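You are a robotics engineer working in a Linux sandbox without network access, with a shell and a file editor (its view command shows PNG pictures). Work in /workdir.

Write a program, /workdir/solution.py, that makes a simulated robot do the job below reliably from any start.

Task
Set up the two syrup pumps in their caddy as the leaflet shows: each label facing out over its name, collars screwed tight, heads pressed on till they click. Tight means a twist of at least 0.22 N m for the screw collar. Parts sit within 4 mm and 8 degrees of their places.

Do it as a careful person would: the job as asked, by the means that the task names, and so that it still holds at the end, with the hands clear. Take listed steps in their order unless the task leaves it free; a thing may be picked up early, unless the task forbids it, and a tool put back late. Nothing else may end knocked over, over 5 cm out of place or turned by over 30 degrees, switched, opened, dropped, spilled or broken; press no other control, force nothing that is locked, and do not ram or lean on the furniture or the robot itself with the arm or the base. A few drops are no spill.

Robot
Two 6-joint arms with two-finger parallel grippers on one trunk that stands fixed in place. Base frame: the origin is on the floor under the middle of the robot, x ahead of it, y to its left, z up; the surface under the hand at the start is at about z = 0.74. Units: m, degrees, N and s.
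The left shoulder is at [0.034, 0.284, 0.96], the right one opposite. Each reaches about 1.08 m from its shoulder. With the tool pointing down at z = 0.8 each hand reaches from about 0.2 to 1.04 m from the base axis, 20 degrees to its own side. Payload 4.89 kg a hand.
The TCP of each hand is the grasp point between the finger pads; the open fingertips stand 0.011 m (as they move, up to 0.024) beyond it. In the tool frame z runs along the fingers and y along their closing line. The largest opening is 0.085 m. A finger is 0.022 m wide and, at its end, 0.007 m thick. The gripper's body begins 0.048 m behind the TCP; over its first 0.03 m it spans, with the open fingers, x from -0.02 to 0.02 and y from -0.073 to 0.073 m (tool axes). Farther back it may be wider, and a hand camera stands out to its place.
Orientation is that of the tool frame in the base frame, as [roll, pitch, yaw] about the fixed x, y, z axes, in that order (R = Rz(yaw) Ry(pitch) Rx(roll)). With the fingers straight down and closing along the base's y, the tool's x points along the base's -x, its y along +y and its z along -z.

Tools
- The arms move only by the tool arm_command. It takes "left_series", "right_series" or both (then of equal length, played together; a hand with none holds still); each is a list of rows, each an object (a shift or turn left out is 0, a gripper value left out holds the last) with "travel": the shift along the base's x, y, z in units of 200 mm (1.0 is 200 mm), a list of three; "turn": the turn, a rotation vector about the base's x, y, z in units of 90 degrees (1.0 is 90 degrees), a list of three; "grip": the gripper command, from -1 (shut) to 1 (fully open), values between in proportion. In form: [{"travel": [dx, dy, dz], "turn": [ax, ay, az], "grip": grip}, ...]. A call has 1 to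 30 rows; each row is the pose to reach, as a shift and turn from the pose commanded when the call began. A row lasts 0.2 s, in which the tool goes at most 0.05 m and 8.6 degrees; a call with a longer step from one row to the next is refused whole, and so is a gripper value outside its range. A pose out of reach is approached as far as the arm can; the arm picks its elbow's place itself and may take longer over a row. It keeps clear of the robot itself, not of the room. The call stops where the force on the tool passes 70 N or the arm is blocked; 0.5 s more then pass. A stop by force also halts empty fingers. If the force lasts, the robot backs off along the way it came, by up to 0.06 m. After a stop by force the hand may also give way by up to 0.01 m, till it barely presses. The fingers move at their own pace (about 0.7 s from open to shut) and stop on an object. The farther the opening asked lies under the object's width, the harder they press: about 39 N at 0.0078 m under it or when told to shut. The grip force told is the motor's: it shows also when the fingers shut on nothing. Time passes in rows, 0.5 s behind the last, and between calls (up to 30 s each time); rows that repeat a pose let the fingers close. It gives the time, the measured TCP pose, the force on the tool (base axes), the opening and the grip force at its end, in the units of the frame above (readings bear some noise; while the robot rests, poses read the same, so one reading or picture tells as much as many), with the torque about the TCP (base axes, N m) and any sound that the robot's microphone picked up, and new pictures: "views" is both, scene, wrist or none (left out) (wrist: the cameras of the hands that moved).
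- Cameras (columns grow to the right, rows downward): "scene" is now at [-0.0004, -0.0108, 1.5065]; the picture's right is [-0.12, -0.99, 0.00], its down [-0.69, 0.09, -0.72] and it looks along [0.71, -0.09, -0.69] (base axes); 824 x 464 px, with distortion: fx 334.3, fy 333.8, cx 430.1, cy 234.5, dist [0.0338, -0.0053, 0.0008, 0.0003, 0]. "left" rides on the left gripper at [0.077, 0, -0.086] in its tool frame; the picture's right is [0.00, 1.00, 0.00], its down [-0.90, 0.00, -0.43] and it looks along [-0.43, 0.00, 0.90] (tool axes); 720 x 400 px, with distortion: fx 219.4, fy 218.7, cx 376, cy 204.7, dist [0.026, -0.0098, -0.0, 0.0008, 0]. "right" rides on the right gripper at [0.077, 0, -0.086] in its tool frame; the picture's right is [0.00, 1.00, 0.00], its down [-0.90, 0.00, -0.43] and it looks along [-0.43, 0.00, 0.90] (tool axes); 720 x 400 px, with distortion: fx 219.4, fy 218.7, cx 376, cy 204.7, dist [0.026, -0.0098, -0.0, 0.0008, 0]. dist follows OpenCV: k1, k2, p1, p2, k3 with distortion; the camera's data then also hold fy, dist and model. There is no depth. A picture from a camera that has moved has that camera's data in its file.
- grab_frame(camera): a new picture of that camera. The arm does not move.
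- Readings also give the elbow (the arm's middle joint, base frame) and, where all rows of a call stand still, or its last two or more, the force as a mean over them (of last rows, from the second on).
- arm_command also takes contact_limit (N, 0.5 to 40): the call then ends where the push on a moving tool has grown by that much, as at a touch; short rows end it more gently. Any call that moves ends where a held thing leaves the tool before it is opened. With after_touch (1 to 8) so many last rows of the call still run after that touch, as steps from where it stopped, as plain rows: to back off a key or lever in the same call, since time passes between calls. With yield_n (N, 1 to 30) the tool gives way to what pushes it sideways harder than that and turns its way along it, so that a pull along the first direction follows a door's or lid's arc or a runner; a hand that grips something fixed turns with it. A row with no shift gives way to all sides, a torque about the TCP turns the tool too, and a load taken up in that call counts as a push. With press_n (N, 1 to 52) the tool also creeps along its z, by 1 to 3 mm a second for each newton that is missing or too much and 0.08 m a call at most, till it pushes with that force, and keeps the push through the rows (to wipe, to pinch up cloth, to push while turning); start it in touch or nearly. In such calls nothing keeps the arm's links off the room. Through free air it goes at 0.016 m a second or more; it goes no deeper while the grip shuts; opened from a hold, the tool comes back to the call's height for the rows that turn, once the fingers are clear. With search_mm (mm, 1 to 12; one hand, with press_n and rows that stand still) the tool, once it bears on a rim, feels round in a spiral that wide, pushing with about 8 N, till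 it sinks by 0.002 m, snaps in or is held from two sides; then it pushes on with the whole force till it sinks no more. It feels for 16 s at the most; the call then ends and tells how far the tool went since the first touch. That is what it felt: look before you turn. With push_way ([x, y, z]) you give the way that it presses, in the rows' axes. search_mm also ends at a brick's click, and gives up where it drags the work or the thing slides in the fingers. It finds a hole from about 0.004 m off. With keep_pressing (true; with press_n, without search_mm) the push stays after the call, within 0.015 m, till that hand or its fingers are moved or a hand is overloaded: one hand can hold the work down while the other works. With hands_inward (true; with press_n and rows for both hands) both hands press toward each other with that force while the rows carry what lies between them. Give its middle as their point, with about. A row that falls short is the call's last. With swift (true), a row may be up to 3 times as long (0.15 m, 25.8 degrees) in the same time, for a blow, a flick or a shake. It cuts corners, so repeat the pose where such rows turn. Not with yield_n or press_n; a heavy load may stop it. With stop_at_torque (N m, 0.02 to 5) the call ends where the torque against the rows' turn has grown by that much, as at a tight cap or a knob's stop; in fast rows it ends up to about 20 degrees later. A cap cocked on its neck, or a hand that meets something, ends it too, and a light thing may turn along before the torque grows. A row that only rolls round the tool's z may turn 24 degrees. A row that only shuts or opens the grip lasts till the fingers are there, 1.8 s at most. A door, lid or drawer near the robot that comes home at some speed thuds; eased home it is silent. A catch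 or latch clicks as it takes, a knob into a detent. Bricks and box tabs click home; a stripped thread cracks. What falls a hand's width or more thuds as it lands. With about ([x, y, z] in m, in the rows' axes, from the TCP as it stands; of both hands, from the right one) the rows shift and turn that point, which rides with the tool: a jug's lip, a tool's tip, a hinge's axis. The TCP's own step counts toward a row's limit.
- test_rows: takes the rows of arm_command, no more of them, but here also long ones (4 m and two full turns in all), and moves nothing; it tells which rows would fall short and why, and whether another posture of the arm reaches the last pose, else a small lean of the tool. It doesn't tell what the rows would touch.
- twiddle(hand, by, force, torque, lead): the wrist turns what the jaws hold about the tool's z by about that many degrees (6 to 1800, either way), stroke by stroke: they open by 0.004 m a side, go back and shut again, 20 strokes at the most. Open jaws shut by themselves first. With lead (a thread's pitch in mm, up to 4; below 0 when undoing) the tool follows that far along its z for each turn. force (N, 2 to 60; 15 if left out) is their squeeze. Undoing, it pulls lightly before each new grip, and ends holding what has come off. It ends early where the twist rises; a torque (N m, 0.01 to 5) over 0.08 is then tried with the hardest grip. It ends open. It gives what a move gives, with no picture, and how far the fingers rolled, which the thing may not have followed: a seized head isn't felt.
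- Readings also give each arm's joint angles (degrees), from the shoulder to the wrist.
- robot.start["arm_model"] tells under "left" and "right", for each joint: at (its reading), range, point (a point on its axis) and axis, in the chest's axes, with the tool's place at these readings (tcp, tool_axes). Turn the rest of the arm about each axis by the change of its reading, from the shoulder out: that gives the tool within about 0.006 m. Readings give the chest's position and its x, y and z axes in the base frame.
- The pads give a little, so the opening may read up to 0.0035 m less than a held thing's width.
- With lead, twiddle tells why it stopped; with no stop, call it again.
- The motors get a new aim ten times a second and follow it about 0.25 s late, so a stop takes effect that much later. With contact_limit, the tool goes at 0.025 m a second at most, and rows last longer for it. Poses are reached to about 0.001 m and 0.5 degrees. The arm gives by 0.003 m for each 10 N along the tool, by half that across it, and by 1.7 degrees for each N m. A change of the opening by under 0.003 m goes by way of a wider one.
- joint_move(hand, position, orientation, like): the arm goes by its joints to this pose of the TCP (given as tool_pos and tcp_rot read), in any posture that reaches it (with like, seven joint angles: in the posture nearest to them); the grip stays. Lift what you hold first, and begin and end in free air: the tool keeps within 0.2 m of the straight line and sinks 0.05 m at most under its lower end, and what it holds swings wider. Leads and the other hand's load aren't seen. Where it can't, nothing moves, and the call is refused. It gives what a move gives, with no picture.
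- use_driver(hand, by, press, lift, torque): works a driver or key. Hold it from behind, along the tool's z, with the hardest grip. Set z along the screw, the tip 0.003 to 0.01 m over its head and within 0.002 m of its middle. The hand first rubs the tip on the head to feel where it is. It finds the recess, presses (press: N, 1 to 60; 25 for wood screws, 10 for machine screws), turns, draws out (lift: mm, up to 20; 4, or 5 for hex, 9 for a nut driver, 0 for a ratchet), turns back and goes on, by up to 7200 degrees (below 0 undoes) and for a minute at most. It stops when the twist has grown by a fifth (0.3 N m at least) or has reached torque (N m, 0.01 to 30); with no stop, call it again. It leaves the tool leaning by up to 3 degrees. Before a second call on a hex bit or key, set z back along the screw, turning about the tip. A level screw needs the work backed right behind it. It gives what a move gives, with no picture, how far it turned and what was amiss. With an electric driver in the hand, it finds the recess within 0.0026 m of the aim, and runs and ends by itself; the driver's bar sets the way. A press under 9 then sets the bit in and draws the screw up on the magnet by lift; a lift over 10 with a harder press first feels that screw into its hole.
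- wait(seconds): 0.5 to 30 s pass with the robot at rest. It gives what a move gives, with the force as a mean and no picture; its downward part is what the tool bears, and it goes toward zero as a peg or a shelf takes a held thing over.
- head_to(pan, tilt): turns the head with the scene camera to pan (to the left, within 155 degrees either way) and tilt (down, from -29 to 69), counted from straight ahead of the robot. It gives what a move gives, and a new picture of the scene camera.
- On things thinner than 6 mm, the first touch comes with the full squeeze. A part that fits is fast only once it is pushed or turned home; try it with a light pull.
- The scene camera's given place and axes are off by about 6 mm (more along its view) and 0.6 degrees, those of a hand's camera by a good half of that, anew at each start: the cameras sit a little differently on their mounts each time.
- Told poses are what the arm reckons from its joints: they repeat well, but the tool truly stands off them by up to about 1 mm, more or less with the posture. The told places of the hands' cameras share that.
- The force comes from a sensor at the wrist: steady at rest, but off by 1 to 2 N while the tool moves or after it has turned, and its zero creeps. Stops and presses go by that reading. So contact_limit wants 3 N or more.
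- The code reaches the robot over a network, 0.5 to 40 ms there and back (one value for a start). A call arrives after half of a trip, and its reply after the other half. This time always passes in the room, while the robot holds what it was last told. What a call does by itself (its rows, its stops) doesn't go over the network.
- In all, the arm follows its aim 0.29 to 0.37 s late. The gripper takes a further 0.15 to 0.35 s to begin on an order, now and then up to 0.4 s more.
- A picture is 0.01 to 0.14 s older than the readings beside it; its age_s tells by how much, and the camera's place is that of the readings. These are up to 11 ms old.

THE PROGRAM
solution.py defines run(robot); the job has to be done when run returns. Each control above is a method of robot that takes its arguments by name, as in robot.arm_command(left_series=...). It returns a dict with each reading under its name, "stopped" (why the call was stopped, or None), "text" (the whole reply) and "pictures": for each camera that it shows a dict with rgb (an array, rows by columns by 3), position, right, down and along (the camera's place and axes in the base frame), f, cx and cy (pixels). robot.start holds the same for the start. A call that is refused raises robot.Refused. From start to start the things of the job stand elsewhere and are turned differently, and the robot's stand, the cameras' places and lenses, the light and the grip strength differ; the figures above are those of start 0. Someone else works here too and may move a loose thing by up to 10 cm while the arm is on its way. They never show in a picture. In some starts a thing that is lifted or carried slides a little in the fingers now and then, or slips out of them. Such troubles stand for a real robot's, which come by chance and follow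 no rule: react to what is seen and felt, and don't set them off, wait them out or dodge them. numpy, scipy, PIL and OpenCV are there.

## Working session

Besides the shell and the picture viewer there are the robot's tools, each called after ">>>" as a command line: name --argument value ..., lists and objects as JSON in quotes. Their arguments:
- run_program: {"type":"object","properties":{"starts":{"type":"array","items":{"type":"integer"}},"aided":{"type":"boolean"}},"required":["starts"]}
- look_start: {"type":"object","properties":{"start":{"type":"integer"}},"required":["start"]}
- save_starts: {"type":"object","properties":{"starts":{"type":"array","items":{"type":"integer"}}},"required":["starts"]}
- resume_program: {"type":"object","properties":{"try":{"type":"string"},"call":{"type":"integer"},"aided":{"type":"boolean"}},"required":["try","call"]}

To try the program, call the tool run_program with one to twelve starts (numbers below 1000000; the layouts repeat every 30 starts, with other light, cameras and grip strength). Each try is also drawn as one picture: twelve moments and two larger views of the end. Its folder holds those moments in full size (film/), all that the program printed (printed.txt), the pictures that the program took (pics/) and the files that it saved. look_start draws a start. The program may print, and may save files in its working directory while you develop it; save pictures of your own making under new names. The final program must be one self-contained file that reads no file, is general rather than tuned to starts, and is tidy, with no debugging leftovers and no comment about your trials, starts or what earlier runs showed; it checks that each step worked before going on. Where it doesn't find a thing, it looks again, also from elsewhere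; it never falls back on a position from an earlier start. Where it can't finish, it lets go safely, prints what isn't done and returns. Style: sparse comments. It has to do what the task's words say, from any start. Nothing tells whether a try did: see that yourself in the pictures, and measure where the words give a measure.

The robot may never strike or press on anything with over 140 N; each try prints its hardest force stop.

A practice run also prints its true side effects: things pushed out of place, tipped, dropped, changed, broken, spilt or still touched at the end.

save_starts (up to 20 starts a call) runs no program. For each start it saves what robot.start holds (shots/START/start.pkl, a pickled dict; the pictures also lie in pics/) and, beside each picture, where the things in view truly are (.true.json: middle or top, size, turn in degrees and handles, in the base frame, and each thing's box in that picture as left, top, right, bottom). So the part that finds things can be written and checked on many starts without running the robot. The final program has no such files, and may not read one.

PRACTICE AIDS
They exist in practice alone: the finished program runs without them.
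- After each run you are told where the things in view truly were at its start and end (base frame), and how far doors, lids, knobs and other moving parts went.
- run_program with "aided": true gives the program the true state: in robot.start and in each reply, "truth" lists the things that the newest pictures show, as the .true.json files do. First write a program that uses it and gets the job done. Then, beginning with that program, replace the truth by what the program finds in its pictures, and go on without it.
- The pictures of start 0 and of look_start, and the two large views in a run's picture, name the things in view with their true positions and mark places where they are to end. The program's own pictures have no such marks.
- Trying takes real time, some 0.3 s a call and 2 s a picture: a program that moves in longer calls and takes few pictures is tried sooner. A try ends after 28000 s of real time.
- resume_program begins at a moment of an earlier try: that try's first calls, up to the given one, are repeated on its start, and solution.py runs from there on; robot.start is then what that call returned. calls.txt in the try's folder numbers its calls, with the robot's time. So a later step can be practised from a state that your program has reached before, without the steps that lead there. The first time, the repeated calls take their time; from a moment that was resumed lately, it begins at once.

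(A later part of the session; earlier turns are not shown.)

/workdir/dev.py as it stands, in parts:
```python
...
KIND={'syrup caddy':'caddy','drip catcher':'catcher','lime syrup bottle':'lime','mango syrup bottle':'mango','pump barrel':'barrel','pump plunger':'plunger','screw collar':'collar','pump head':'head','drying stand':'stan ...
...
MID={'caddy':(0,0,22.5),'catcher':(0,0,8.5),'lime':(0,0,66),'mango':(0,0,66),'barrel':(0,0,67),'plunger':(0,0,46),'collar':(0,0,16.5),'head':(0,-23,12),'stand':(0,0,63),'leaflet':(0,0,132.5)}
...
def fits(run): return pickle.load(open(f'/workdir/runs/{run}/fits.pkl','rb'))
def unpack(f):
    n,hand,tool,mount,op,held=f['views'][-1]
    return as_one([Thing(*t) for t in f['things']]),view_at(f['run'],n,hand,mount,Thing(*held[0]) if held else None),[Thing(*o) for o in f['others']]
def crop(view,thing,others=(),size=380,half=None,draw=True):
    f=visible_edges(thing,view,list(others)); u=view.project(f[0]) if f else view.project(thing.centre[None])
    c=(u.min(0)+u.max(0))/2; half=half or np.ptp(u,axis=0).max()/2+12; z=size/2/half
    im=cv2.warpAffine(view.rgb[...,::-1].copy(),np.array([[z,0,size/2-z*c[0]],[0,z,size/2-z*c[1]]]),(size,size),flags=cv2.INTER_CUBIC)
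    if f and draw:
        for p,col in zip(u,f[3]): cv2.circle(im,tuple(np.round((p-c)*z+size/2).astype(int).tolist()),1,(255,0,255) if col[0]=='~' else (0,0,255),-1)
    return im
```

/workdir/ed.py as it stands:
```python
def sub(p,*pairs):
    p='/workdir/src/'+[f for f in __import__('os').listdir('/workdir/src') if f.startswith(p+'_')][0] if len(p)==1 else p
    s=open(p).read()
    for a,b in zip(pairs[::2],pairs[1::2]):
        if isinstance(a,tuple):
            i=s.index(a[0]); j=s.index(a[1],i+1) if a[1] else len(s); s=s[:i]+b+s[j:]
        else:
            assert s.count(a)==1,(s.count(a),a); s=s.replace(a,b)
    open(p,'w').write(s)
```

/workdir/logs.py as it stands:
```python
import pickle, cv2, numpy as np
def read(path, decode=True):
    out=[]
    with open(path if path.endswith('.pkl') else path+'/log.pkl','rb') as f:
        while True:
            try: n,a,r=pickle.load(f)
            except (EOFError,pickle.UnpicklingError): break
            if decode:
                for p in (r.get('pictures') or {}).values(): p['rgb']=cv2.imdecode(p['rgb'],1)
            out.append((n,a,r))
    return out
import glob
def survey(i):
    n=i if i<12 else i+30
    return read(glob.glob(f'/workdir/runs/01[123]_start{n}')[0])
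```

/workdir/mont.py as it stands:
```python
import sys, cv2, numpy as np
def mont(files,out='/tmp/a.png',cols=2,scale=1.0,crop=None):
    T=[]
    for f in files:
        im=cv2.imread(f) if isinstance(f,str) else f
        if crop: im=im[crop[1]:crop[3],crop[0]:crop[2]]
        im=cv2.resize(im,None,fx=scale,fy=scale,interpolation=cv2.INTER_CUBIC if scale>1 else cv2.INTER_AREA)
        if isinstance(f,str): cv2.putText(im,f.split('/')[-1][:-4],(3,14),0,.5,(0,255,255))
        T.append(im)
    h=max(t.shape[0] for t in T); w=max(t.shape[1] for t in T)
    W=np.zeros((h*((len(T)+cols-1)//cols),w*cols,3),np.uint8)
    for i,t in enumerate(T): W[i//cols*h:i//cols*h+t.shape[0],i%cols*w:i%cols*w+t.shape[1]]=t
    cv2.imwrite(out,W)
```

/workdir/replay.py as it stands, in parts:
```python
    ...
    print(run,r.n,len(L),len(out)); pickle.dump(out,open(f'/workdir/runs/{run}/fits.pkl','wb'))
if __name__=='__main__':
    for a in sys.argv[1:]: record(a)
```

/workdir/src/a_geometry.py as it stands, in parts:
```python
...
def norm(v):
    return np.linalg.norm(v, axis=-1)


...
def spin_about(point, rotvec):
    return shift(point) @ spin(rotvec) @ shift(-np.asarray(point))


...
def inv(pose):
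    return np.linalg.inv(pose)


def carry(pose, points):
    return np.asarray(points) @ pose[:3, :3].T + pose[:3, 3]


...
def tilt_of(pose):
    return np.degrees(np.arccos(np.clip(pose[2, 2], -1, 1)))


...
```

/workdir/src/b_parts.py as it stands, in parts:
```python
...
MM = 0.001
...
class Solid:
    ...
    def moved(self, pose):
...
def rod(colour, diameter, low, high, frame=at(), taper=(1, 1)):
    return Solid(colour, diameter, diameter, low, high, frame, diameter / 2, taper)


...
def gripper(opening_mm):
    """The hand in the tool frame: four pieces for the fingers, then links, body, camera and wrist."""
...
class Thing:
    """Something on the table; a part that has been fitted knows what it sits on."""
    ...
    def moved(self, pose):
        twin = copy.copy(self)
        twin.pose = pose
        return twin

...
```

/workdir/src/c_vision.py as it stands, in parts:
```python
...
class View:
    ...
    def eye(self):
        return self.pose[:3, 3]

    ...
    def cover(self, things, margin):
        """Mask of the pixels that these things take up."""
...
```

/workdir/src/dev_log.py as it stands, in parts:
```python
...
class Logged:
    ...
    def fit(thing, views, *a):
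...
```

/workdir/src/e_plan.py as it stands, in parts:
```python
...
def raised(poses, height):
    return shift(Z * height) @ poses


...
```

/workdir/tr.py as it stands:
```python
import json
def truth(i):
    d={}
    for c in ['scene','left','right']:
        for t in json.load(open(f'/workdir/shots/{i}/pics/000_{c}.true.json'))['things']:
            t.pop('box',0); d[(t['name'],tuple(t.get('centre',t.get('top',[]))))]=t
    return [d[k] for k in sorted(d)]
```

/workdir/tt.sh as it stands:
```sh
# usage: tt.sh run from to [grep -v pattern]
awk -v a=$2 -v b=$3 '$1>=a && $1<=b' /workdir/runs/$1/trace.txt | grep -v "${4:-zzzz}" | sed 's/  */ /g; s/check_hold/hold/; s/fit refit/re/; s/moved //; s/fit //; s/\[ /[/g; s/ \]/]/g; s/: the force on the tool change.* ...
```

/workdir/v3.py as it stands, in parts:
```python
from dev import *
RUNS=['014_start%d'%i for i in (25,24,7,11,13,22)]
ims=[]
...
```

View /tmp/a.png

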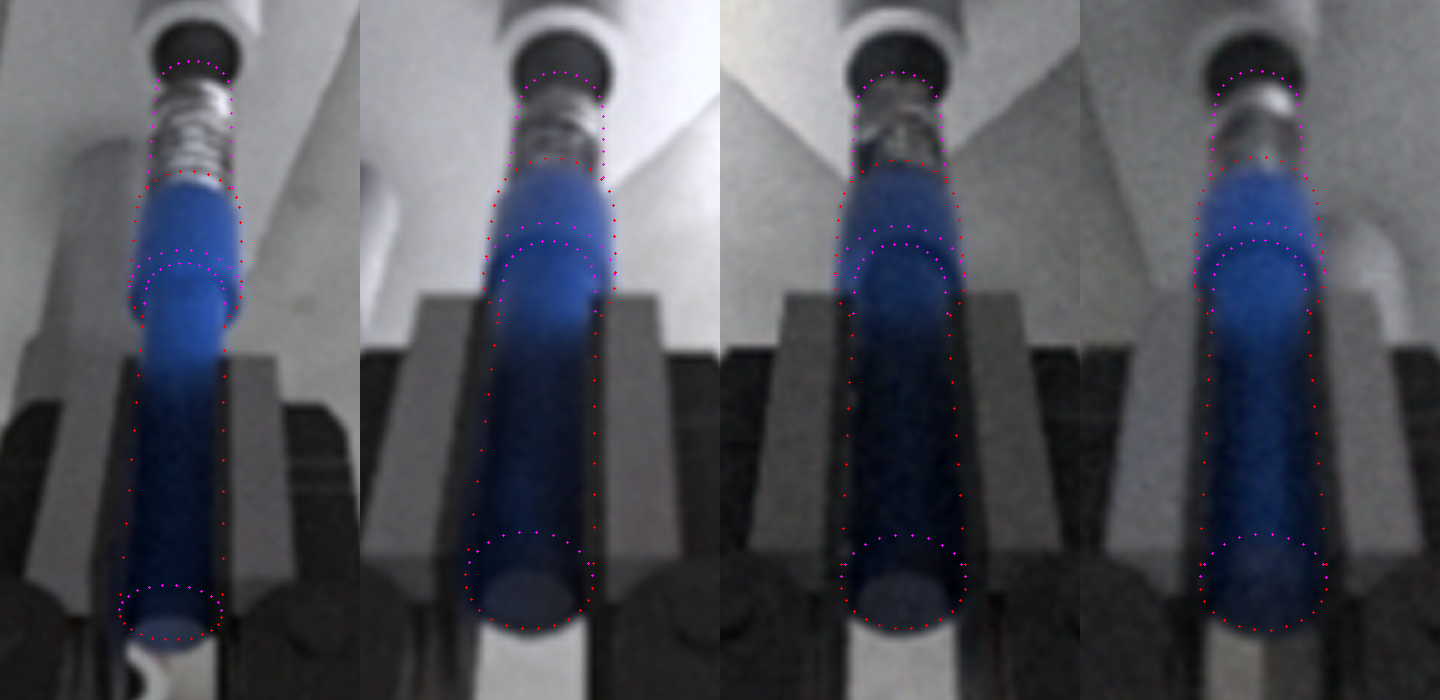

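```bash
cd /workdir && bash tt.sh 014_start7 454 490 | cut -c1-150; bash tt.sh 014_start7 292 331 | cut -c1-130
```

```text
454 . pick/look r 947.3 [671.6 -190.6 812.7] F [-0.3 0.6 -0.9] T [-0.09, -0.04, 0.0] g 30.0 31.6 
454 hold head q 0.91 seen 21 [0. -0.6 0.] [-0. -0. -0.3] err [-0.3 0.1 -0.] yaw -1 tilt 0.1/0
454 hold head q 0.92 seen 20 [-0.1 -0.2 0.6] [-0.3 -0.2 -0.3] err [-0.4 0.4 0.6] yaw -1 tilt 0.4/0
454 INSERT head lime t=947.3
455 . carry_over/travel r 951.1 [747.2 3.5 975.8] F [-0.2 2.6 -0.3] T [-0.35, -0.03, 0.0] g 30.0 31.4 
456 . look/look r 951.9 [747.2 3.4 975.7] F [0.5 2.4 -0.2] T [-0.33, 0.06, 0.0] g 30.0 31.5 
456 hold head q 0.91 seen 20 [0.1 0.1 0.] [0. -0. -0.1] err [1.2 -0.3 0.1] yaw -0 tilt 0.1/0
456 hold head q 0.91 seen 20 [-0.2 0.2 0.4] [-0. -0.2 0.] err [1. -0.2 0.4] yaw -0 tilt 0.4/0
456 re barrel q 0.34 seen 34 [-1. -0.1 0.] [0. 0. 0.] err [-1.1 1.2 -0.] yaw 114 tilt 0.0/0
457 . lower/move r 953.0 [745.8 2.3 964.9] F [0.7 2.9 -0.1] T [-0.41, 0.09, 0.01] g 30.0 31.9 
458 . lower/feel r 955.3 [746.4 2.4 954.8] F [-0.5 0.1 0.1] T [-0.04, -0.13, -0.01] g 30.0 31.5 ) TOUCH
459 . press/move r 956.2 [745.5 2.2 954.5] F [0.3 -0.6 0.8] T [0.01, -0.18, -0.02] g 30.0 31.9 
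460 . press/move r 957.0 [745.7 2.3 954.1] F [0.1 -0.6 3.] T [0.06, -0.15, -0.01] g 30.0 31.3 
461 . press/move r 957.9 [746.1 2.5 953.5] F [0.5 -0.8 4.2] T [0.05, -0.08, 0.0] g 30.0 31.4 
462 . press/move r 958.8 [746.2 2.6 952.7] F [-0.2 -0.2 6.] T [-0.03, -0.13, -0.01] g 30.0 31.7 
463 . press/move r 959.7 [746.4 3. 952.] F [-1. -0.1 7.9] T [-0.03, -0.21, 0.0] g 30.0 32.1 
464 . press/move r 960.5 [746.1 3. 951.8] F [0. -0.9 8.9] T [0.01, -0.24, 0.0] g 30.0 32.0 
465 . press/move r 961.4 [746.7 3.1 948.7] F [-0.1 -0.5 8.1] T [0.01, -0.17, -0.01] g 30.0 32.0 snap 
466 . let_go/grip r 963.3 [746.7 3.1 948.6] F [-0.9 0. 0.1] T [0.01, -0.14, -0.01] g 42.2 0.0 
467 . insert/move r 964.6 [745.5 3.2 980.5] F [-0.6 0.2 -0.1] T [-0.02, -0.08, -0.02] g 42.2 0.0 
468 . insert/look r 965.4 [745.6 3.2 980.4] F [-0.1 0. -0.2] T [0.01, -0.01, -0.02] g 42.2 0.0 
468 re head q 0.84 seen 49 [4.1 -0.7 0.] [0. 0. 0.8] err [1. -0.4 -0.] yaw 1 tilt 0.0/2
468 ADVANCE head mango t=965.4
468 GRASP head@[589. -175. 752.] right 0.1 tilt 0 t=965.4
469 . grasp/travel r 970.0 [580. -155. 930.5] F [-0.8 5.8 1.5] T [-0.79, -0.13, -0.01] g 42.2 0.0 
470 . look/look r 970.8 [580. -155.1 930.4] F [-0.3 5.1 2.] T [-0.69, -0.06, -0.02] g 42.2 0.0 
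470 re head q 0.76 seen 40 [0.3 0. 0.] [0. 0. 0.4] err [0.3 0.3 0.] yaw 0 tilt 0.0/0
471 . grasp/travel r 972.2 [580.9 -154.7 813.4] F [-0.4 4.6 1.6] T [-0.62, -0.09, -0.02] g 42.2 0.0 
472 . look/look r 973.1 [580.6 -154.8 813.2] F [-0.4 4.2 1.2] T [-0.57, -0.09, -0.02] g 42.2 0.1 
472 re head q 0.67 seen 64 [-0.4 -0. 0.] [0. 0. 0.2] err [-0.1 0.3 0.] yaw 0 tilt 0.0/0
473 . grasp/move r 974.1 [579.4 -154.6 808.] F [-0.3 4.9 1.5] T [-0.66, -0.05, -0.02] g 42.2 0.1 
474 . grasp/feel r 977.0 [579.8 -154.7 767.8] F [0.3 -0.7 0.3] T [0.08, 0.05, 0.0] g 42.2 0.1 
475 . take/grip r 978.5 [579.8 -154.7 767.8] F [0.2 0.1 0.1] T [-0.02, 0.02, 0.0] g 30.0 31.6 
476 . pick/move r 980.0 [579.7 -155. 813.] F [-0.5 -0.1 -0.9] T [0.02, -0.08, -0.01] g 30.0 31.3 
477 . pick/look r 980.8 [579.6 -155. 812.8] F [-0.2 -0.3 -0.8] T [0.04, -0.03, 0.0] g 30.0 32.0 
477 hold head q 0.74 seen 42 [0.1 0.2 0.] [-0. -0. 0.] err [-0.3 0.2 -0.1] yaw 0 tilt 0.3/1
477 hold head q 0.74 seen 42 [0.2 0.2 -0.1] [0.4 -0. 0.1] err [-0.2 0.2 -0.2] yaw 0 tilt 0.6/1
477 INSERT head mango t=980.8
478 . carry_over/travel r 986.0 [714.8 97. 976.1] F [-0.5 2. 0.7] T [-0.29, -0.09, 0.0] g 30.0 31.6 
479 . look/look r 986.8 [714.8 97. 976.1] F [0. 2.1 0.7] T [-0.29, -0.03, 0.0] g 30.0 31.9 
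479 hold head q 0.82 seen 42 [-0. 0. 0.] [-0. -0. -0.] err [0.2 0.6 0.2] yaw -0 tilt 0.2/0
479 hold head q 0.82 seen 42 [0.1 -0. 0.1] [0. 0.2 0.] err [0.3 0.6 0.3] yaw -0 tilt 0.4/0
479 re barrel q 0.17 seen 37 [4. -0.4 0.] [0. 0. 0.] err [1.5 -0.7 -0.] yaw 94 tilt 0.0/0
479 TROUBLE the barrel does not show where it should be
479 ADVANCE head mango t=986.8
480 . look_from/travel r 992.2 [745.6 61.2 993.2] F [-0.2 -4.5 -1.4] T [0.61, -0.02, 0.0] g 30.0 31.9 
481 . look_from/travel r 993.1 [747.4 59. 994.] F [-0.2 -4.5 -1.3] T [0.61, -0.01, 0.01] g 30.0 31.2 
482 . look_from/look r 994.0 [747.4 58.9 994.] F [-0.5 -4.8 -1.5] T [0.66, -0.07, -0.01] g 30.0 31.8 
483 . look_from/travel r 997.6 [747.5 73.9 994.3] F [-1. -9.6 -2.2] T [1.31, -0.11, 0.02] g 30.0 32.1 
484 . look_from/look r 998.5 [747.5 73.8 994.4] F [-0.8 -9.7 -2.3] T [1.32, -0.09, 0.02] g 30.0 31.4 
485 . look_from/travel r 999.9 [811.7 -6.8 994.2] F [-0.6 -9.9 -2.9] T [1.35, -0.05, 0.02] g 30.0 32.4 
486 . look_from/look r 1000.8 [811.9 -6.9 993.9] F [-0.7 -9.7 -2.5] T [1.33, -0.07, 0.01] g 30.0 31.9 
487 . look_from/travel r 1006.0 [762.7 32.6 994.] F [0.5 -2.4 -1.1] T [0.34, 0.06, 0.0] g 30.0 31.9 
488 . look_from/travel r 1008.1 [747. 45.4 994.1] F [0.2 0. 0.1] T [0.0, 0.0, 0.0] g 30.0 31.7 
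489 . look_from/look r 1008.9 [747. 45.4 994.] F [-0.2 -0.5 -0.4] T [0.07, -0.05, -0.01] g 30.0 31.8 
489 search caddy [(0.58, [760.0, 59.0, 762.0], 0)]
489 INSERT head mango t=1008.9
490 . carry_over/travel r 1016.2 [715. 97.1 976.] F [-0.2 1.6 0.3] T [-0.22, -0.06, 0.0] g 30.0 32.0 
292 . look/look r 549.0 [747. 3.3 978.8] F [0. -0.4 0.1] T [0.05, -0.01, -0.02] g 38.9 32.1 
292 hold collar q 0.55 seen 31 [-0.1 0. 0.] [0. 0. 0.] err [0.2 0.5 0.3] yaw 86 tilt 0.0/0
292 hold collar q 0.58 seen 31 [-0.3 -0.3 0.6] [0.3 -0.2 0.] err [-0. 0.2 0.9] yaw 86 tilt 0.4/0
292 re barrel q 0.30 seen 21 [-0.5 0.3 0.] [0. 0. 0.] err [0.9 1.1 -0.] yaw 107 tilt 0.0/0
293 . lower/move r 550.0 [747.1 3.2 971.] F [0.6 -0.2 0.1] T [0.03, 0.09, -0.01] g 38.9 31.3 
294 . lower/feel r 555.1 [747. 3.3 927.4] F [-0.3 0.4 0.3] T [-0.06, -0.05, 0.01] g 38.9 31.8 
295 . lower/feel r 557.6 [746.9 3.3 910.1] F [-0.4 -0.4 -0.7] T [0.06, -0.05, 0.0] g 38.9 31.9 
296 . let_go/grip r 559.0 [746.9 3.4 910.1] F [-0.1 -0.4 -0.6] T [0.05, -0.02, 0.0] g 50.7 0.1 
296 SCREW collar@[747. 4. 892.] t=559.0
297 . screw/regrip r 561.5 [747. 3.5 910.2] F [0.5 2.1 0.6] T [-0.21, 0.03, 0.01] g 38.5 5.6 
298 . insert/screw r 565.4 [747.1 3.4 909.4] F [0.9 -5.7 -1.1] T [0.7, 0.02, 0.03] g 38.5 5.2 
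299 . screw/regrip r 569.1 [747. 3.6 909.5] F [0.1 0.9 -0.3] T [-0.17, 0.08, 0.02] g 38.5 5.6 
300 . insert/screw r 573.0 [747.3 3.4 908.7] F [0.5 -7.5 1.8] T [0.72, -0.09, 0.06] g 38.5 5.9 
301 . screw/regrip r 576.8 [746.8 3.6 908.] F [0.4 -0.4 0.1] T [0.09, -0.01, 0.02] g 38.5 6.2 
302 . insert/screw r 580.7 [747.1 3.8 907.6] F [0.3 -7.6 -1.4] T [0.71, -0.01, 0.03] g 38.5 6.2 
303 . screw/regrip r 584.4 [747.2 3.6 907.5] F [-0.3 0.2 0.9] T [-0.03, 0.03, 0.01] g 38.5 6.7 
304 . insert/screw r 588.3 [747.5 3.4 906.8] F [2.5 -7. 1.] T [0.79, -0.09, 0.05] g 38.5 6.4 
305 . screw/regrip r 592.4 [747.5 3.3 906.3] F [1. 0.3 -0.4] T [0.01, 0.04, 0.03] g 38.5 6.1 
306 . insert/screw r 596.2 [747. 3.9 905.7] F [1.5 -7.6 0.1] T [0.78, -0.14, 0.05] g 38.5 6.5 
307 . screw/regrip r 599.9 [747.7 3.7 905.2] F [-0.8 -0.3 0.] T [0.01, -0.08, 0.0] g 38.5 6.2 
308 . insert/screw r 604.3 [747.4 3.5 904.7] F [0.9 -6.9 1.9] T [0.77, -0.03, 0.05] g 38.5 6.0 
309 . screw/regrip r 607.7 [746.9 3.6 904.2] F [1.3 0.6 0.7] T [-0.05, 0.11, 0.0] g 38.5 5.9 
310 . insert/screw r 611.6 [747. 3.1 903.8] F [1.4 -6.7 2.] T [0.87, -0.14, 0.04] g 38.5 5.9 
311 . screw/regrip r 615.3 [747.2 3.2 903.2] F [0.7 0.4 1.5] T [-0.04, 0.02, 0.01] g 38.5 6.0 
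312 . insert/screw r 619.2 [747. 3.3 902.9] F [1.5 -7.3 0.7] T [0.82, -0.15, 0.05] g 38.5 7.1 
313 . screw/regrip r 622.8 [747.7 3.4 902.] F [0.4 -0.6 -0.7] T [0.14, -0.07, 0.0] g 38.5 6.2 
314 . insert/screw r 627.1 [747.5 3.4 901.6] F [0.1 -7.5 1.4] T [0.69, -0.1, 0.03] g 38.5 6.2 
315 . screw/regrip r 631.6 [747. 3.5 901.2] F [-0.1 0.7 0.1] T [-0.04, -0.15, 0.0] g 38.5 6.2 
316 . insert/screw r 632.8 [747.4 3.6 900.9] F [1.2 0.3 0.2] T [-0.07, 0.16, -0.02] g 39.2 8.8 ): the torque grew by the amount
317 . screw/regrip r 635.5 [747.2 3.5 901.] F [0. -0.3 1.] T [-0.02, 0.11, -0.01] g 38.9 31.9 
318 . insert/screw r 636.8 [747.3 3.7 901.] F [1.1 0.9 0.3] T [0.01, 0.02, 0.02] g 38.9 31.6 
319 . insert/screw r 638.0 [747.3 3.6 901.] F [1.4 0. 0.3] T [-0.02, 0.18, 0.03] g 38.9 31.8 
320 . insert/screw r 639.3 [747.3 3.7 901.] F [1.5 -0.1 0.4] T [0.05, 0.21, 0.01] g 38.9 31.4 
321 . insert/screw r 640.6 [747.5 3.8 901.] F [1.5 0.5 0.1] T [0.04, -0.03, 0.04] g 38.9 31.4 
322 . insert/screw r 641.9 [748. 4. 900.9] F [1.1 -0.6 0.3] T [0.05, -0.07, 0.05] g 38.5 31.8 
323 . insert/screw r 643.1 [747.6 4.3 900.9] F [3.5 0.2 0.3] T [0.03, 0.0, 0.15] g 38.5 31.5 
324 . insert/screw r 644.4 [747.6 4. 901.] F [5.1 2.4 0.8] T [0.04, 0.12, 0.22] g 38.5 32.1 
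325 . insert/screw r 645.7 [747.9 4.1 900.9] F [4.9 2.8 1.1] T [-0.01, 0.08, 0.27] g 38.5 31.7 
326 . insert/screw r 647.0 [747.8 4.2 900.9] F [6. 2.3 0.4] T [0.08, 0.14, 0.33] g 38.1 32.1 
327 . insert/screw r 648.2 [748. 4.3 900.9] F [5. 2.5 0.1] T [0.1, -0.15, 0.32] g 38.5 31.5 
328 . insert/screw r 649.5 [747.9 4.1 901.] F [5.3 2.8 0.9] T [0.01, 0.1, 0.37] g 38.5 32.1 
329 . screw/grip r 651.4 [748. 4.2 901.] F [1.2 -0.2 0.5] T [0.01, 0.17, -0.01] g 46.6 0.1 
330 . insert/move r 652.7 [746.9 4. 935.8] F [0.7 -0.5 0.2] T [0.06, 0.11, -0.02] g 46.6 0.1 
331 . insert/look r 653.5 [747. 4. 935.9] F [0.5 -0.4 0.1] T [0.03, 0.07, -0.01] g 46.6 0.1 
331 re collar q 0.18 seen 35 [1.2 0.9 0.] [0. 0. -0.5] err [0.3 2.5 9.5] yaw -151 tilt 0.0/0
331 TROUBLE the collar does not show where it should be
331 ADVANCE collar mango t=653.5
```

```bash
cd /workdir && grep -h -B3 "TROUBLE.*slipped" runs/014_*/trace.txt | sed 's/  */ /g' | cut -c1-170; bash tt.sh 014_start11 347 362 | cut -c1-150
```

```text
69 fit check_hold lime q 0.35 seen 34 moved [-2.2 2.1 3.6] [2.2 1.3 0.2] err [-1.5 1.9 3.7] yaw 0 tilt 2.6/0
69 INSERT lime caddy t=158.1
70 . carry_over/travel r 161.0 [ 738.2 -210.8 970.5] F [ 0.3 -2. 0.5] T [0.31, 0.12, -0.12] g 0.0 21.7 thud d): the held thing left the tool
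70 TROUBLE the lime slipped out of the fingers
--
362 . insert/lower r 648.1 [ 748.3 -100.4 917.9] F [-1.7 1.5 0.1] T [-0.06, -0.02, 0.01] g 20.5 24.9 
363 . lower/feel r 649.5 [748.6 -99.8 915. ] F [-0.4 0.4 0.3] T [0.05, 0.02, 0.0] g 20.5 25.2 ): the force on the tool changed
364 . insert/move r 651.6 [ 748.2 -100.3 975.4] F [ 0.7 -0.1 -0.2] T [0.0, 0.06, -0.02] g 0.0 20.4 ): the held thing left the tool;
364 TROUBLE the barrel slipped out of the fingers
--
37 . grasp/feel r 89.7 [600.4 -29.3 767.4] F [ 0.5 0.1 -0.2] T [-0.03, 0.07, 0.0] g 66.2 0.0 
38 . take/grip r 91.8 [600.4 -29.3 767.5] F [0.1 0.4 0. ] T [-0.07, 0.02, 0.01] g 54.0 32.1 
39 . pick/move r 93.8 [599.8 -29.3 811.8] F [ 1.1 0.2 -0.6] T [-0.03, 0.15, -0.01] g 0.0 25.6 ): the held thing left the tool;
39 TROUBLE the catcher slipped out of the fingers
347 . pick/look r 812.1 [586. -387.7 812.6] F [-0.3 0.1 -1.] T [-0.04, -0.03, -0.02] g 29.6 32.1 
347 hold head q 0.76 seen 43 [0. -0. 0.] [0. -0. -0.1] err [-0.5 -0.7 0.2] yaw 0 tilt 0.0/0
347 hold head q 0.78 seen 43 [0.1 0.1 0.3] [-0. 0.1 -0.2] err [-0.4 -0.6 0.5] yaw 0 tilt 0.1/0
347 INSERT head lime t=812.1
348 . carry_over/travel r 816.6 [822. -79.2 975.5] F [-0.4 0.2 -1.8] T [-0.03, -0.09, 0.05] g 29.6 32.2 
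349 . look/look r 817.5 [822. -79.4 975.3] F [-0.1 -0.1 -1.7] T [0.03, -0.04, 0.06] g 29.6 32.1 
349 hold head q 0.82 seen 43 [0.1 0.1 0.] [-0. -0. 0.2] err [0.8 -0.6 -0.1] yaw 0 tilt 0.1/0
349 hold head q 0.84 seen 43 [0. 0.2 0.1] [-0.5 -0.1 0.1] err [0.7 -0.4 0.] yaw 0 tilt 0.5/0
349 re barrel q 0.34 seen 24 [0. 1.4 0.] [0. 0. 0.] err [0.7 1.6 -0.] yaw 108 tilt 0.0/0
350 . lower/move r 818.6 [822.3 -78.2 965.] F [-0.2 -0.4 -1.3] T [0.03, -0.03, 0.03] g 29.6 32.2 
351 . lower/feel r 820.8 [822.3 -78.2 955.] F [0.3 -0.4 -0.8] T [-0.04, 0.04, 0.02] g 29.6 31.8 ) TOUCH
352 . press/move r 821.8 [822.2 -78.4 954.] F [-0.1 -0.2 0.1] T [-0.06, -0.02, 0.0] g 29.6 32.7 
353 . press/move r 822.7 [822.4 -78.2 953.9] F [-0.5 -0.5 3.5] T [-0.11, -0.04, 0.01] g 29.6 31.7 
354 . press/move r 823.6 [822.4 -78.4 953.4] F [-0.4 -0.7 4.6] T [-0.1, 0.01, 0.0] g 29.6 32.1 
355 . press/move r 824.5 [822.7 -78.7 952.9] F [-0.1 -0.8 6.1] T [-0.11, 0.03, 0.0] g 29.6 31.5 
356 . press/move r 825.4 [823.1 -78.1 952.4] F [-0.4 -1.6 7.8] T [-0.08, 0.02, 0.0] g 29.6 32.0 
357 . press/move r 826.3 [822.7 -78.4 951.5] F [-0.1 -1. 9.2] T [-0.15, 0.01, 0.0] g 29.6 32.0 
358 . press/move r 827.2 [822.8 -78.1 949.1] F [-0.2 -1.6 8.] T [-0.13, 0.02, -0.01] g 29.6 31.4 
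359 . press/move r 828.2 [822.9 -78.5 947.7] F [-0.3 -0.9 7.4] T [-0.13, 0.03, 0.0] g 29.6 32.2 snap 
359 TROUBLE the head does not click
359 ADVANCE head lime t=828.2
359 INSERT head lime t=828.2
360 . carry_over/travel r 829.1 [822.1 -78.4 973.3] F [-0.1 -0.3 -4.6] T [0.02, -0.05, 0.0] g 29.6 32.3 
361 . look/look r 830.0 [822. -78.1 974.1] F [0. 0.1 -4.5] T [-0.06, -0.02, 0.0] g 29.6 32.3 
361 hold head q 0.79 seen 43 [-0. -0. 0.] [0. -0. -0.] err [0.9 -0.3 0.7] yaw -0 tilt 0.1/0
361 hold head q 0.81 seen 43 [-0.1 0.1 0.2] [-0.3 -0.1 -0.1] err [0.9 -0.2 0.9] yaw -1 tilt 0.3/0
361 re barrel q 0.67 seen 16 [-0.2 -5.4 0.] [0. 0. 0.] err [1.5 -4.8 -15.] yaw 107 tilt 0.0/0
362 . lower/move r 831.1 [822.7 -83.3 965.4] F [0.5 0.8 -4.3] T [-0.07, 0.06, 0.0] g 29.6 32.1 
```

```bash
cd /workdir && export OMP_NUM_THREADS=1 OPENBLAS_NUM_THREADS=1; cp -r src old/src_014; cat > e1.py <<'E'
from ed import sub
sub('b',
'''[rod("white", 7.6, 0, 64), rod("white", 21, 64, 72.5, taper=(0.36, 1)), rod("white", 21, 72.5, 134),
               rod("white", 30, 118, 121)],''',
'''[rod("white", 7.6, 1, 64), rod("white", 21, 64, 72.5, taper=(0.36, 1)), rod("white", 21, 72.5, 134),
               rod("hole", 16.5, 133.9, 134.1), rod("white", 30, 118, 121)],''',
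'''[rod("blue", 14.4, 0, 44), rod("blue", 10, 44, 92)]''','''[rod("steel", 12, 1, 32), rod("blue", 14.4, 32, 48), rod("blue", 10, 48, 91.3)]''')
sub('c',
('def freedom(','def fit('),'''def freedom(*ways):
    """Columns for best_change: (axis, mm) for a shift, (axis, degrees, lever from the pivot) for a turn."""
    return np.array([np.r_[np.cross(axis, lever[0]), axis] * np.radians(amount) if lever
                     else np.r_[axis, 0 * axis] * amount * MM for axis, amount, *lever in ways]).T


''',
'(axis, 0.6, "turn")','(axis, 0.6, ON_THE_SPOT)')
sub('a','X, Y, Z = np.eye(3)\n','X, Y, Z = np.eye(3)\nON_THE_SPOT = np.zeros(3)\n')
sub('d','''thing.radius), "turn")]''','''thing.radius), ON_THE_SPOT)]''','''mm, "turn")]''','''mm, ON_THE_SPOT)]''',
'''if colour == "hole":
        thing''','''if colour in ("hole", "blue"):
        thing''')
E
python e1.py; cat > v5.py <<'E'
from dev import *
np.set_printoptions(precision=1)
RUNS=['014_start%d'%i for i in (25,24,7,11,13,22)]
def holds(kinds):
  for run in RUNS:
    last=None; cnt=0
    for f in fits(run):
        if f['who']!='check_hold' or f['n']==last: continue
        last=f['n']; k=f['things'][0][0]
        if f['up']=='pick': hold=inv(f['views'][-1][2])@f['things'][0][1]; cnt=0; continue
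        cnt+=1
        if k not in kinds or cnt>2: continue
        t,v,o=unpack(f); v.held=[]; t=t.moved(v.tool@hold)
        tr=min([x for x in f['truth'] if KIND.get(x['name'])==k],key=lambda x:norm(t.centre-x['centre']))
        yield run,f['n'],t,v,o,tr
def err(t,tr): return (carry(t.pose,np.array(MID[t.kind])*MM)-tr['centre'])*1000
if __name__=='__main__':
  ims=[]
  for run,n,t,v,o,tr in holds(sys.argv[1:]):
    v.__dict__['free']=v.framed & ~v.cover([Thing("hand", v.tool, gripper(round(v.opening / MM)))], 2)
    out=f'{run[9:]} {n} {t.kind} firm{err(t,tr)} tilt {tilt_of(t.pose):.0f}/{tr["tilt"]} |'
    pad=carry(v.tool,Z*.018)
    for d,a in ((0,0),(7,0)) if t.kind!='barrel' else ((0,0),(0,7),(0,-7),(5,0)):
        s=t.moved(spin_about(pad,v.tool[:3,1]*a)@raised(t.pose,d*MM))
        ways=[(X,.6),(Y,.6),(Z,1,ON_THE_SPOT),(Z,5)]
        if t.kind=='barrel': ways=[(X,.6),(Y,.6),(Z,3),(v.tool[:3,1],5,s.centre-pad)]
        r,q,seen=fit(s,[v],o,freedom(*ways),20)
        out+=f' {err(r,tr)} q{q:.2f}'+(f' t{tilt_of(r.pose):.0f}' if t.kind=='barrel' else '')
        if d==a==0: ims.append(crop(v,r,o,size=300)); cv2.putText(ims[-1],f"{run[9:]} {n}",(3,14),0,.5,(0,255,255))
    print(' '.join(out.split()))
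  mont(ims,cols=5)
E
rm -f /tmp/a.png; python v5.py catcher lime mango plunger collar head; python v5.py barrel
```

```text
25 55 catcher firm[-0.4 0.7 -0.5] tilt 0/0 | [-0.4 0.8 -0.6] q0.68 [-0.4 0.8 -0.6] q0.68
25 71 lime firm[-0.4 0.7 0.2] tilt 0/0 | [-0.5 1. 0.3] q0.37 [-0.6 0.9 0.3] q0.36
25 87 mango firm[-0.3 0.5 -0.5] tilt 0/0 | [-0.4 0.4 -0.6] q0.49 [-0.5 0.6 -0.9] q0.48
24 55 catcher firm[ 0.5 -0.1 0.6] tilt 0/0 | [0.6 0.1 0.1] q0.64 [0.6 0.1 0.1] q0.64
24 92 lime firm[-0.1 -0.8 0. ] tilt 0/0 | [ 0.2 -0.8 0.2] q0.42 [ 0.2 -0.8 0.2] q0.42
24 109 mango firm[-0. -0.1 0.1] tilt 0/0 | [-0. -0.7 0.5] q0.45 [ 0. -0.5 0.3] q0.46
24 209 plunger firm[ 0.6 -1. 0.2] tilt 3/3 | [ 0.3 -0.9 0.8] q0.62 [ 0.4 -0.9 0.8] q0.59
24 237 plunger firm[ 0.8 -0.4 0.1] tilt 6/6 | [ 0.7 -0.3 0.8] q0.64 [ 0.7 -0.2 0.8] q0.62
7 59 catcher firm[-0.6 0.3 0.4] tilt 0/0 | [-0.2 -0.7 0.4] q0.62 [-0.6 0.5 -0. ] q0.60
7 77 lime firm[ 0.6 -0.3 6.1] tilt 1/2 | [1.1 0.6 0.5] q0.47 [0.9 0.7 0.3] q0.47
7 109 lime firm[ 0.4 -0.4 6.5] tilt 2/2 | [0.7 0.3 0.1] q0.45 [0.7 0.6 0.2] q0.46
7 158 lime firm[-0.3 -0.5 -0.5] tilt 0/0 | [-0. -0.6 -0. ] q0.45 [-0. -0.4 -0.2] q0.45
7 177 mango firm[ 0.4 0.2 -0.4] tilt 0/0 | [ 0.8 0. -0.2] q0.50 [ 0.7 0.2 -0.6] q0.49
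7 231 plunger firm[-1.2 0. -0.2] tilt 3/3 | [-0.7 0. -0.2] q0.50 [-0.8 -0.1 -0.1] q0.49
7 250 plunger firm[-0.5 0.6 2.3] tilt 4/4 | [-0.3 0.4 0.8] q0.62 [-0.3 0.4 0.8] q0.62
7 292 collar firm[0.1 0.5 0.3] tilt 0/0 | [-0. 0.3 0.8] q0.57 [0.2 0.5 0.4] q0.56
7 352 collar firm[-0.4 0.3 0.4] tilt 0/0 | [-0.2 0.1 0.9] q0.58 [-0.4 0.4 0.5] q0.58
7 456 head firm[0.7 0. 0.1] tilt 0/0 | [ 0.8 -0.1 0.4] q0.90 [ 1.1 -0.2 0.2] q0.90
7 479 head firm[0.4 0.4 0.2] tilt 0/0 | [0.3 0.5 0.4] q0.83 [0.1 0.6 0.2] q0.82
7 491 head firm[-0.6 1. 1.1] tilt 0/3 | [-0.4 -0.1 1.3] q0.83 [-0.8 -0.1 1. ] q0.80
11 42 catcher firm[ 0.4 -0.1 0.5] tilt 0/0 | [ 0.7 -0.2 0.4] q0.79 [ 0.7 -0.2 0.4] q0.79
11 59 lime firm[ 1.2 0.7 -0.5] tilt 0/0 | [1.5 1.4 1.5] q0.49 [1.3 1.3 1.3] q0.49
11 75 mango firm[0.5 0.9 0.1] tilt 0/0 | [0.2 1.3 1.4] q0.58 [0.1 1.2 1.3] q0.58
11 177 plunger firm[ 1.2 -0.6 0.3] tilt 3/3 | [ 1.3 -0.6 0.9] q0.60 [ 1.3 -0.5 0.7] q0.61
11 218 plunger firm[-1.9 -0.2 0.3] tilt 4/4 | [-2. -0.2 1. ] q0.43 [-2. -0.1 1. ] q0.44
11 238 collar firm[ 0.2 0.8 -0.3] tilt 0/0 | [0.4 0.6 0.7] q0.63 [0.2 0.9 0.4] q0.61
11 293 collar firm[-0.5 0.6 -0.3] tilt 0/0 | [-0.5 0.7 0.4] q0.59 [-0.6 0.8 0.3] q0.57
11 349 head firm[ 0.7 -0.6 -0.1] tilt 0/0 | [ 0.7 -0.4 0.2] q0.84 [ 0.7 -0.5 0. ] q0.83
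11 361 head firm[ 0.9 -0.4 0.7] tilt 0/0 | [ 0.8 -0.1 1. ] q0.81 [ 0.9 -0.3 0.8] q0.81
11 434 head firm[ 0.5 -0.7 -0.3] tilt 0/0 | [ 0.4 -0.6 0.3] q0.86 [ 0.5 -0.8 0.2] q0.86
11 445 head firm[ 0.7 -0.7 0.5] tilt 0/0 | [ 0.7 -0.7 1. ] q0.87 [ 0.7 -0.8 0.9] q0.87
13 68 catcher firm[-0.4 0.4 -0.4] tilt 0/0 | [-0.3 -0.1 -0.4] q0.59 [-0.3 -0.1 -0.4] q0.60
13 86 lime firm[ 0.8 0.6 -0.1] tilt 0/0 | [1.3 0.6 0.7] q0.52 [1.2 0.8 0.4] q0.51
13 104 mango firm[-0.5 0.4 -0.5] tilt 0/0 | [-0.6 0.2 -0.5] q0.48 [-0.5 0.3 -0.6] q0.48
22 42 catcher firm[0. 0.5 0.6] tilt 0/0 | [0.1 0.4 0.4] q0.62 [0.1 0.4 0.4] q0.62
22 59 lime firm[ 0.5 0.5 -0.2] tilt 0/0 | [0.1 0.8 0.6] q0.29 [0.3 0.5 0.2] q0.28
22 75 mango firm[-0.2 0.2 0.2] tilt 0/0 | [-0.6 0.5 0.6] q0.45 [-0.5 0.3 0.4] q0.45
22 133 plunger firm[-0.1 -0.3 0.1] tilt 3/3 | [ 0.1 -0.2 0.4] q0.57 [ 0. -0.3 4.1] q0.57
22 173 plunger firm[-1.3 -0. 0.3] tilt 2/2 | [-1.7 -0.1 1.3] q0.60 [-1.4 -0. 1.1] q0.57
22 204 collar firm[-0.9 1. 0.4] tilt 0/0 | [-0.7 1. 0.9] q0.63 [-1. 1.3 0.4] q0.60
22 262 collar firm[-0.8 -0.3 0.4] tilt 0/0 | [-0.6 0.2 1.3] q0.52 [-0.9 -0.2 0.8] q0.53
22 319 head firm[-0.2 0.3 -0.2] tilt 0/0 | [-0.4 0.2 0.2] q0.88 [-0. 0.2 -0.2] q0.88
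22 331 head firm[ 0.5 0.2 -0.4] tilt 0/0 | [ 0.3 0.1 -0. ] q0.86 [ 0.7 0.1 -0.4] q0.87
25 104 barrel firm[-0.2 -0.1 0.5] tilt 0/1 | [ 0.8 -3.2 0.5] q0.16 t2 [ 1. -3.1 0.4] q0.16 t3 [-0.6 -0.1 0.5] q0.16 t1 [-0.5 -0.8 0.5] q0.16 t1
25 124 barrel firm[-4. 7.2 -0. ] tilt 0/8 | [ 0.2 -0.2 0.1] q0.57 t8 [ 0.3 -0.5 -0.1] q0.52 t7 [ 0.1 -0.1 0.2] q0.54 t8 [ 0.2 -0.1 0.2] q0.57 t8
25 152 barrel firm[-4.8 6.8 -0. ] tilt 0/8 | [-0.5 -0.7 0.1] q0.54 t8 [-0.4 -0.9 -0.1] q0.51 t8 [-0.6 -0.5 0.2] q0.55 t8 [-0.5 -0.6 0.2] q0.54 t8
24 126 barrel firm[ 1.3 -1.7 0.5] tilt 0/1 | [ 1.7 -2.3 0.4] q0.18 t1 [ 0.5 -0.8 0.3] q0.16 t1 [ 0.5 -0.8 0.3] q0.17 t1 [ 0.9 -1.3 0.4] q0.18 t0
24 184 barrel firm[-2. 5.2 0.4] tilt 0/4 | [0.4 0.4 0.3] q0.54 t4 [0.1 1. 0.1] q0.50 t3 [0.4 0.4 0.3] q0.54 t4 [0.4 0.5 0.3] q0.52 t4
7 194 barrel firm[-1.3 -0. 0.1] tilt 1/0 | [-0.7 0.1 0. ] q0.35 t1 [-0.6 0.4 -0. ] q0.35 t1 [-1. -0.3 -0.1] q0.34 t1 [-0.8 -0. -0. ] q0.34 t1
7 213 barrel firm[0.3 1. 0.3] tilt 0/2 | [-0.2 -0. -1.1] q0.48 t1 [-0.3 -0.1 -1.4] q0.45 t1 [-0. 0.2 -1.1] q0.40 t1 [-0.3 0. -1. ] q0.48 t1
11 92 barrel firm[-1.1 0.5 0.9] tilt 5/5 | [-0.1 8.6 1. ] q0.17 t2 [ 0.2 19.2 -0.7] q0.18 t11 [-0. 2.7 0.4] q0.21 t3 [0.1 1.3 0.5] q0.22 t4
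11 121 barrel firm[-0.3 -0.4 0.9] tilt 85/84 | [-0.2 -0.2 -0.1] q0.16 t84 [-0.3 0.6 7. ] q0.10 t90 [-0.3 0.6 -1.7] q0.16 t84 [ 0.2 -1.1 7.4] q0.11 t89
11 147 barrel firm[ 0.8 0.3 -2.3] tilt 2/7 | [0.4 7.2 0.3] q0.16 t4 [0.3 7.3 0.4] q0.15 t4 [-0.1 -0.6 -1. ] q0.22 t3 [0.1 7. 0.1] q0.14 t4
13 120 barrel firm[ 0.6 -1. 1.2] tilt 1/1 | [-1.3 -3.1 0.5] q0.14 t2 [-2.9 -6.5 -0. ] q0.14 t5 [1.2 0.9 0.9] q0.20 t2 [-2. -4.5 3.3] q0.16 t4
13 133 barrel firm[ 0. -1.4 1.2] tilt 1/1 | [-1. -2.1 -2.6] q0.18 t1 [-3.1 -5.7 0.1] q0.15 t4 [1. 1.1 0.7] q0.23 t2 [-1. -2. 3.5] q0.16 t1
22 94 barrel firm[0.3 2.5 0.5] tilt 0/0 | [0. 1.6 0.5] q0.53 t0 [0.1 1.8 0.4] q0.52 t0 [-0.1 1.4 0.4] q0.53 t1 [-0. 1.5 0.5] q0.53 t1
22 113 barrel firm[-0.3 0.1 -1.3] tilt 0/0 | [-0.5 -0.1 -0.5] q0.64 t0 [-0.3 0. -0.9] q0.64 t0 [-0.2 -0. -0.8] q0.65 t0 [-0.6 -0.1 -0.3] q0.65 t0
```

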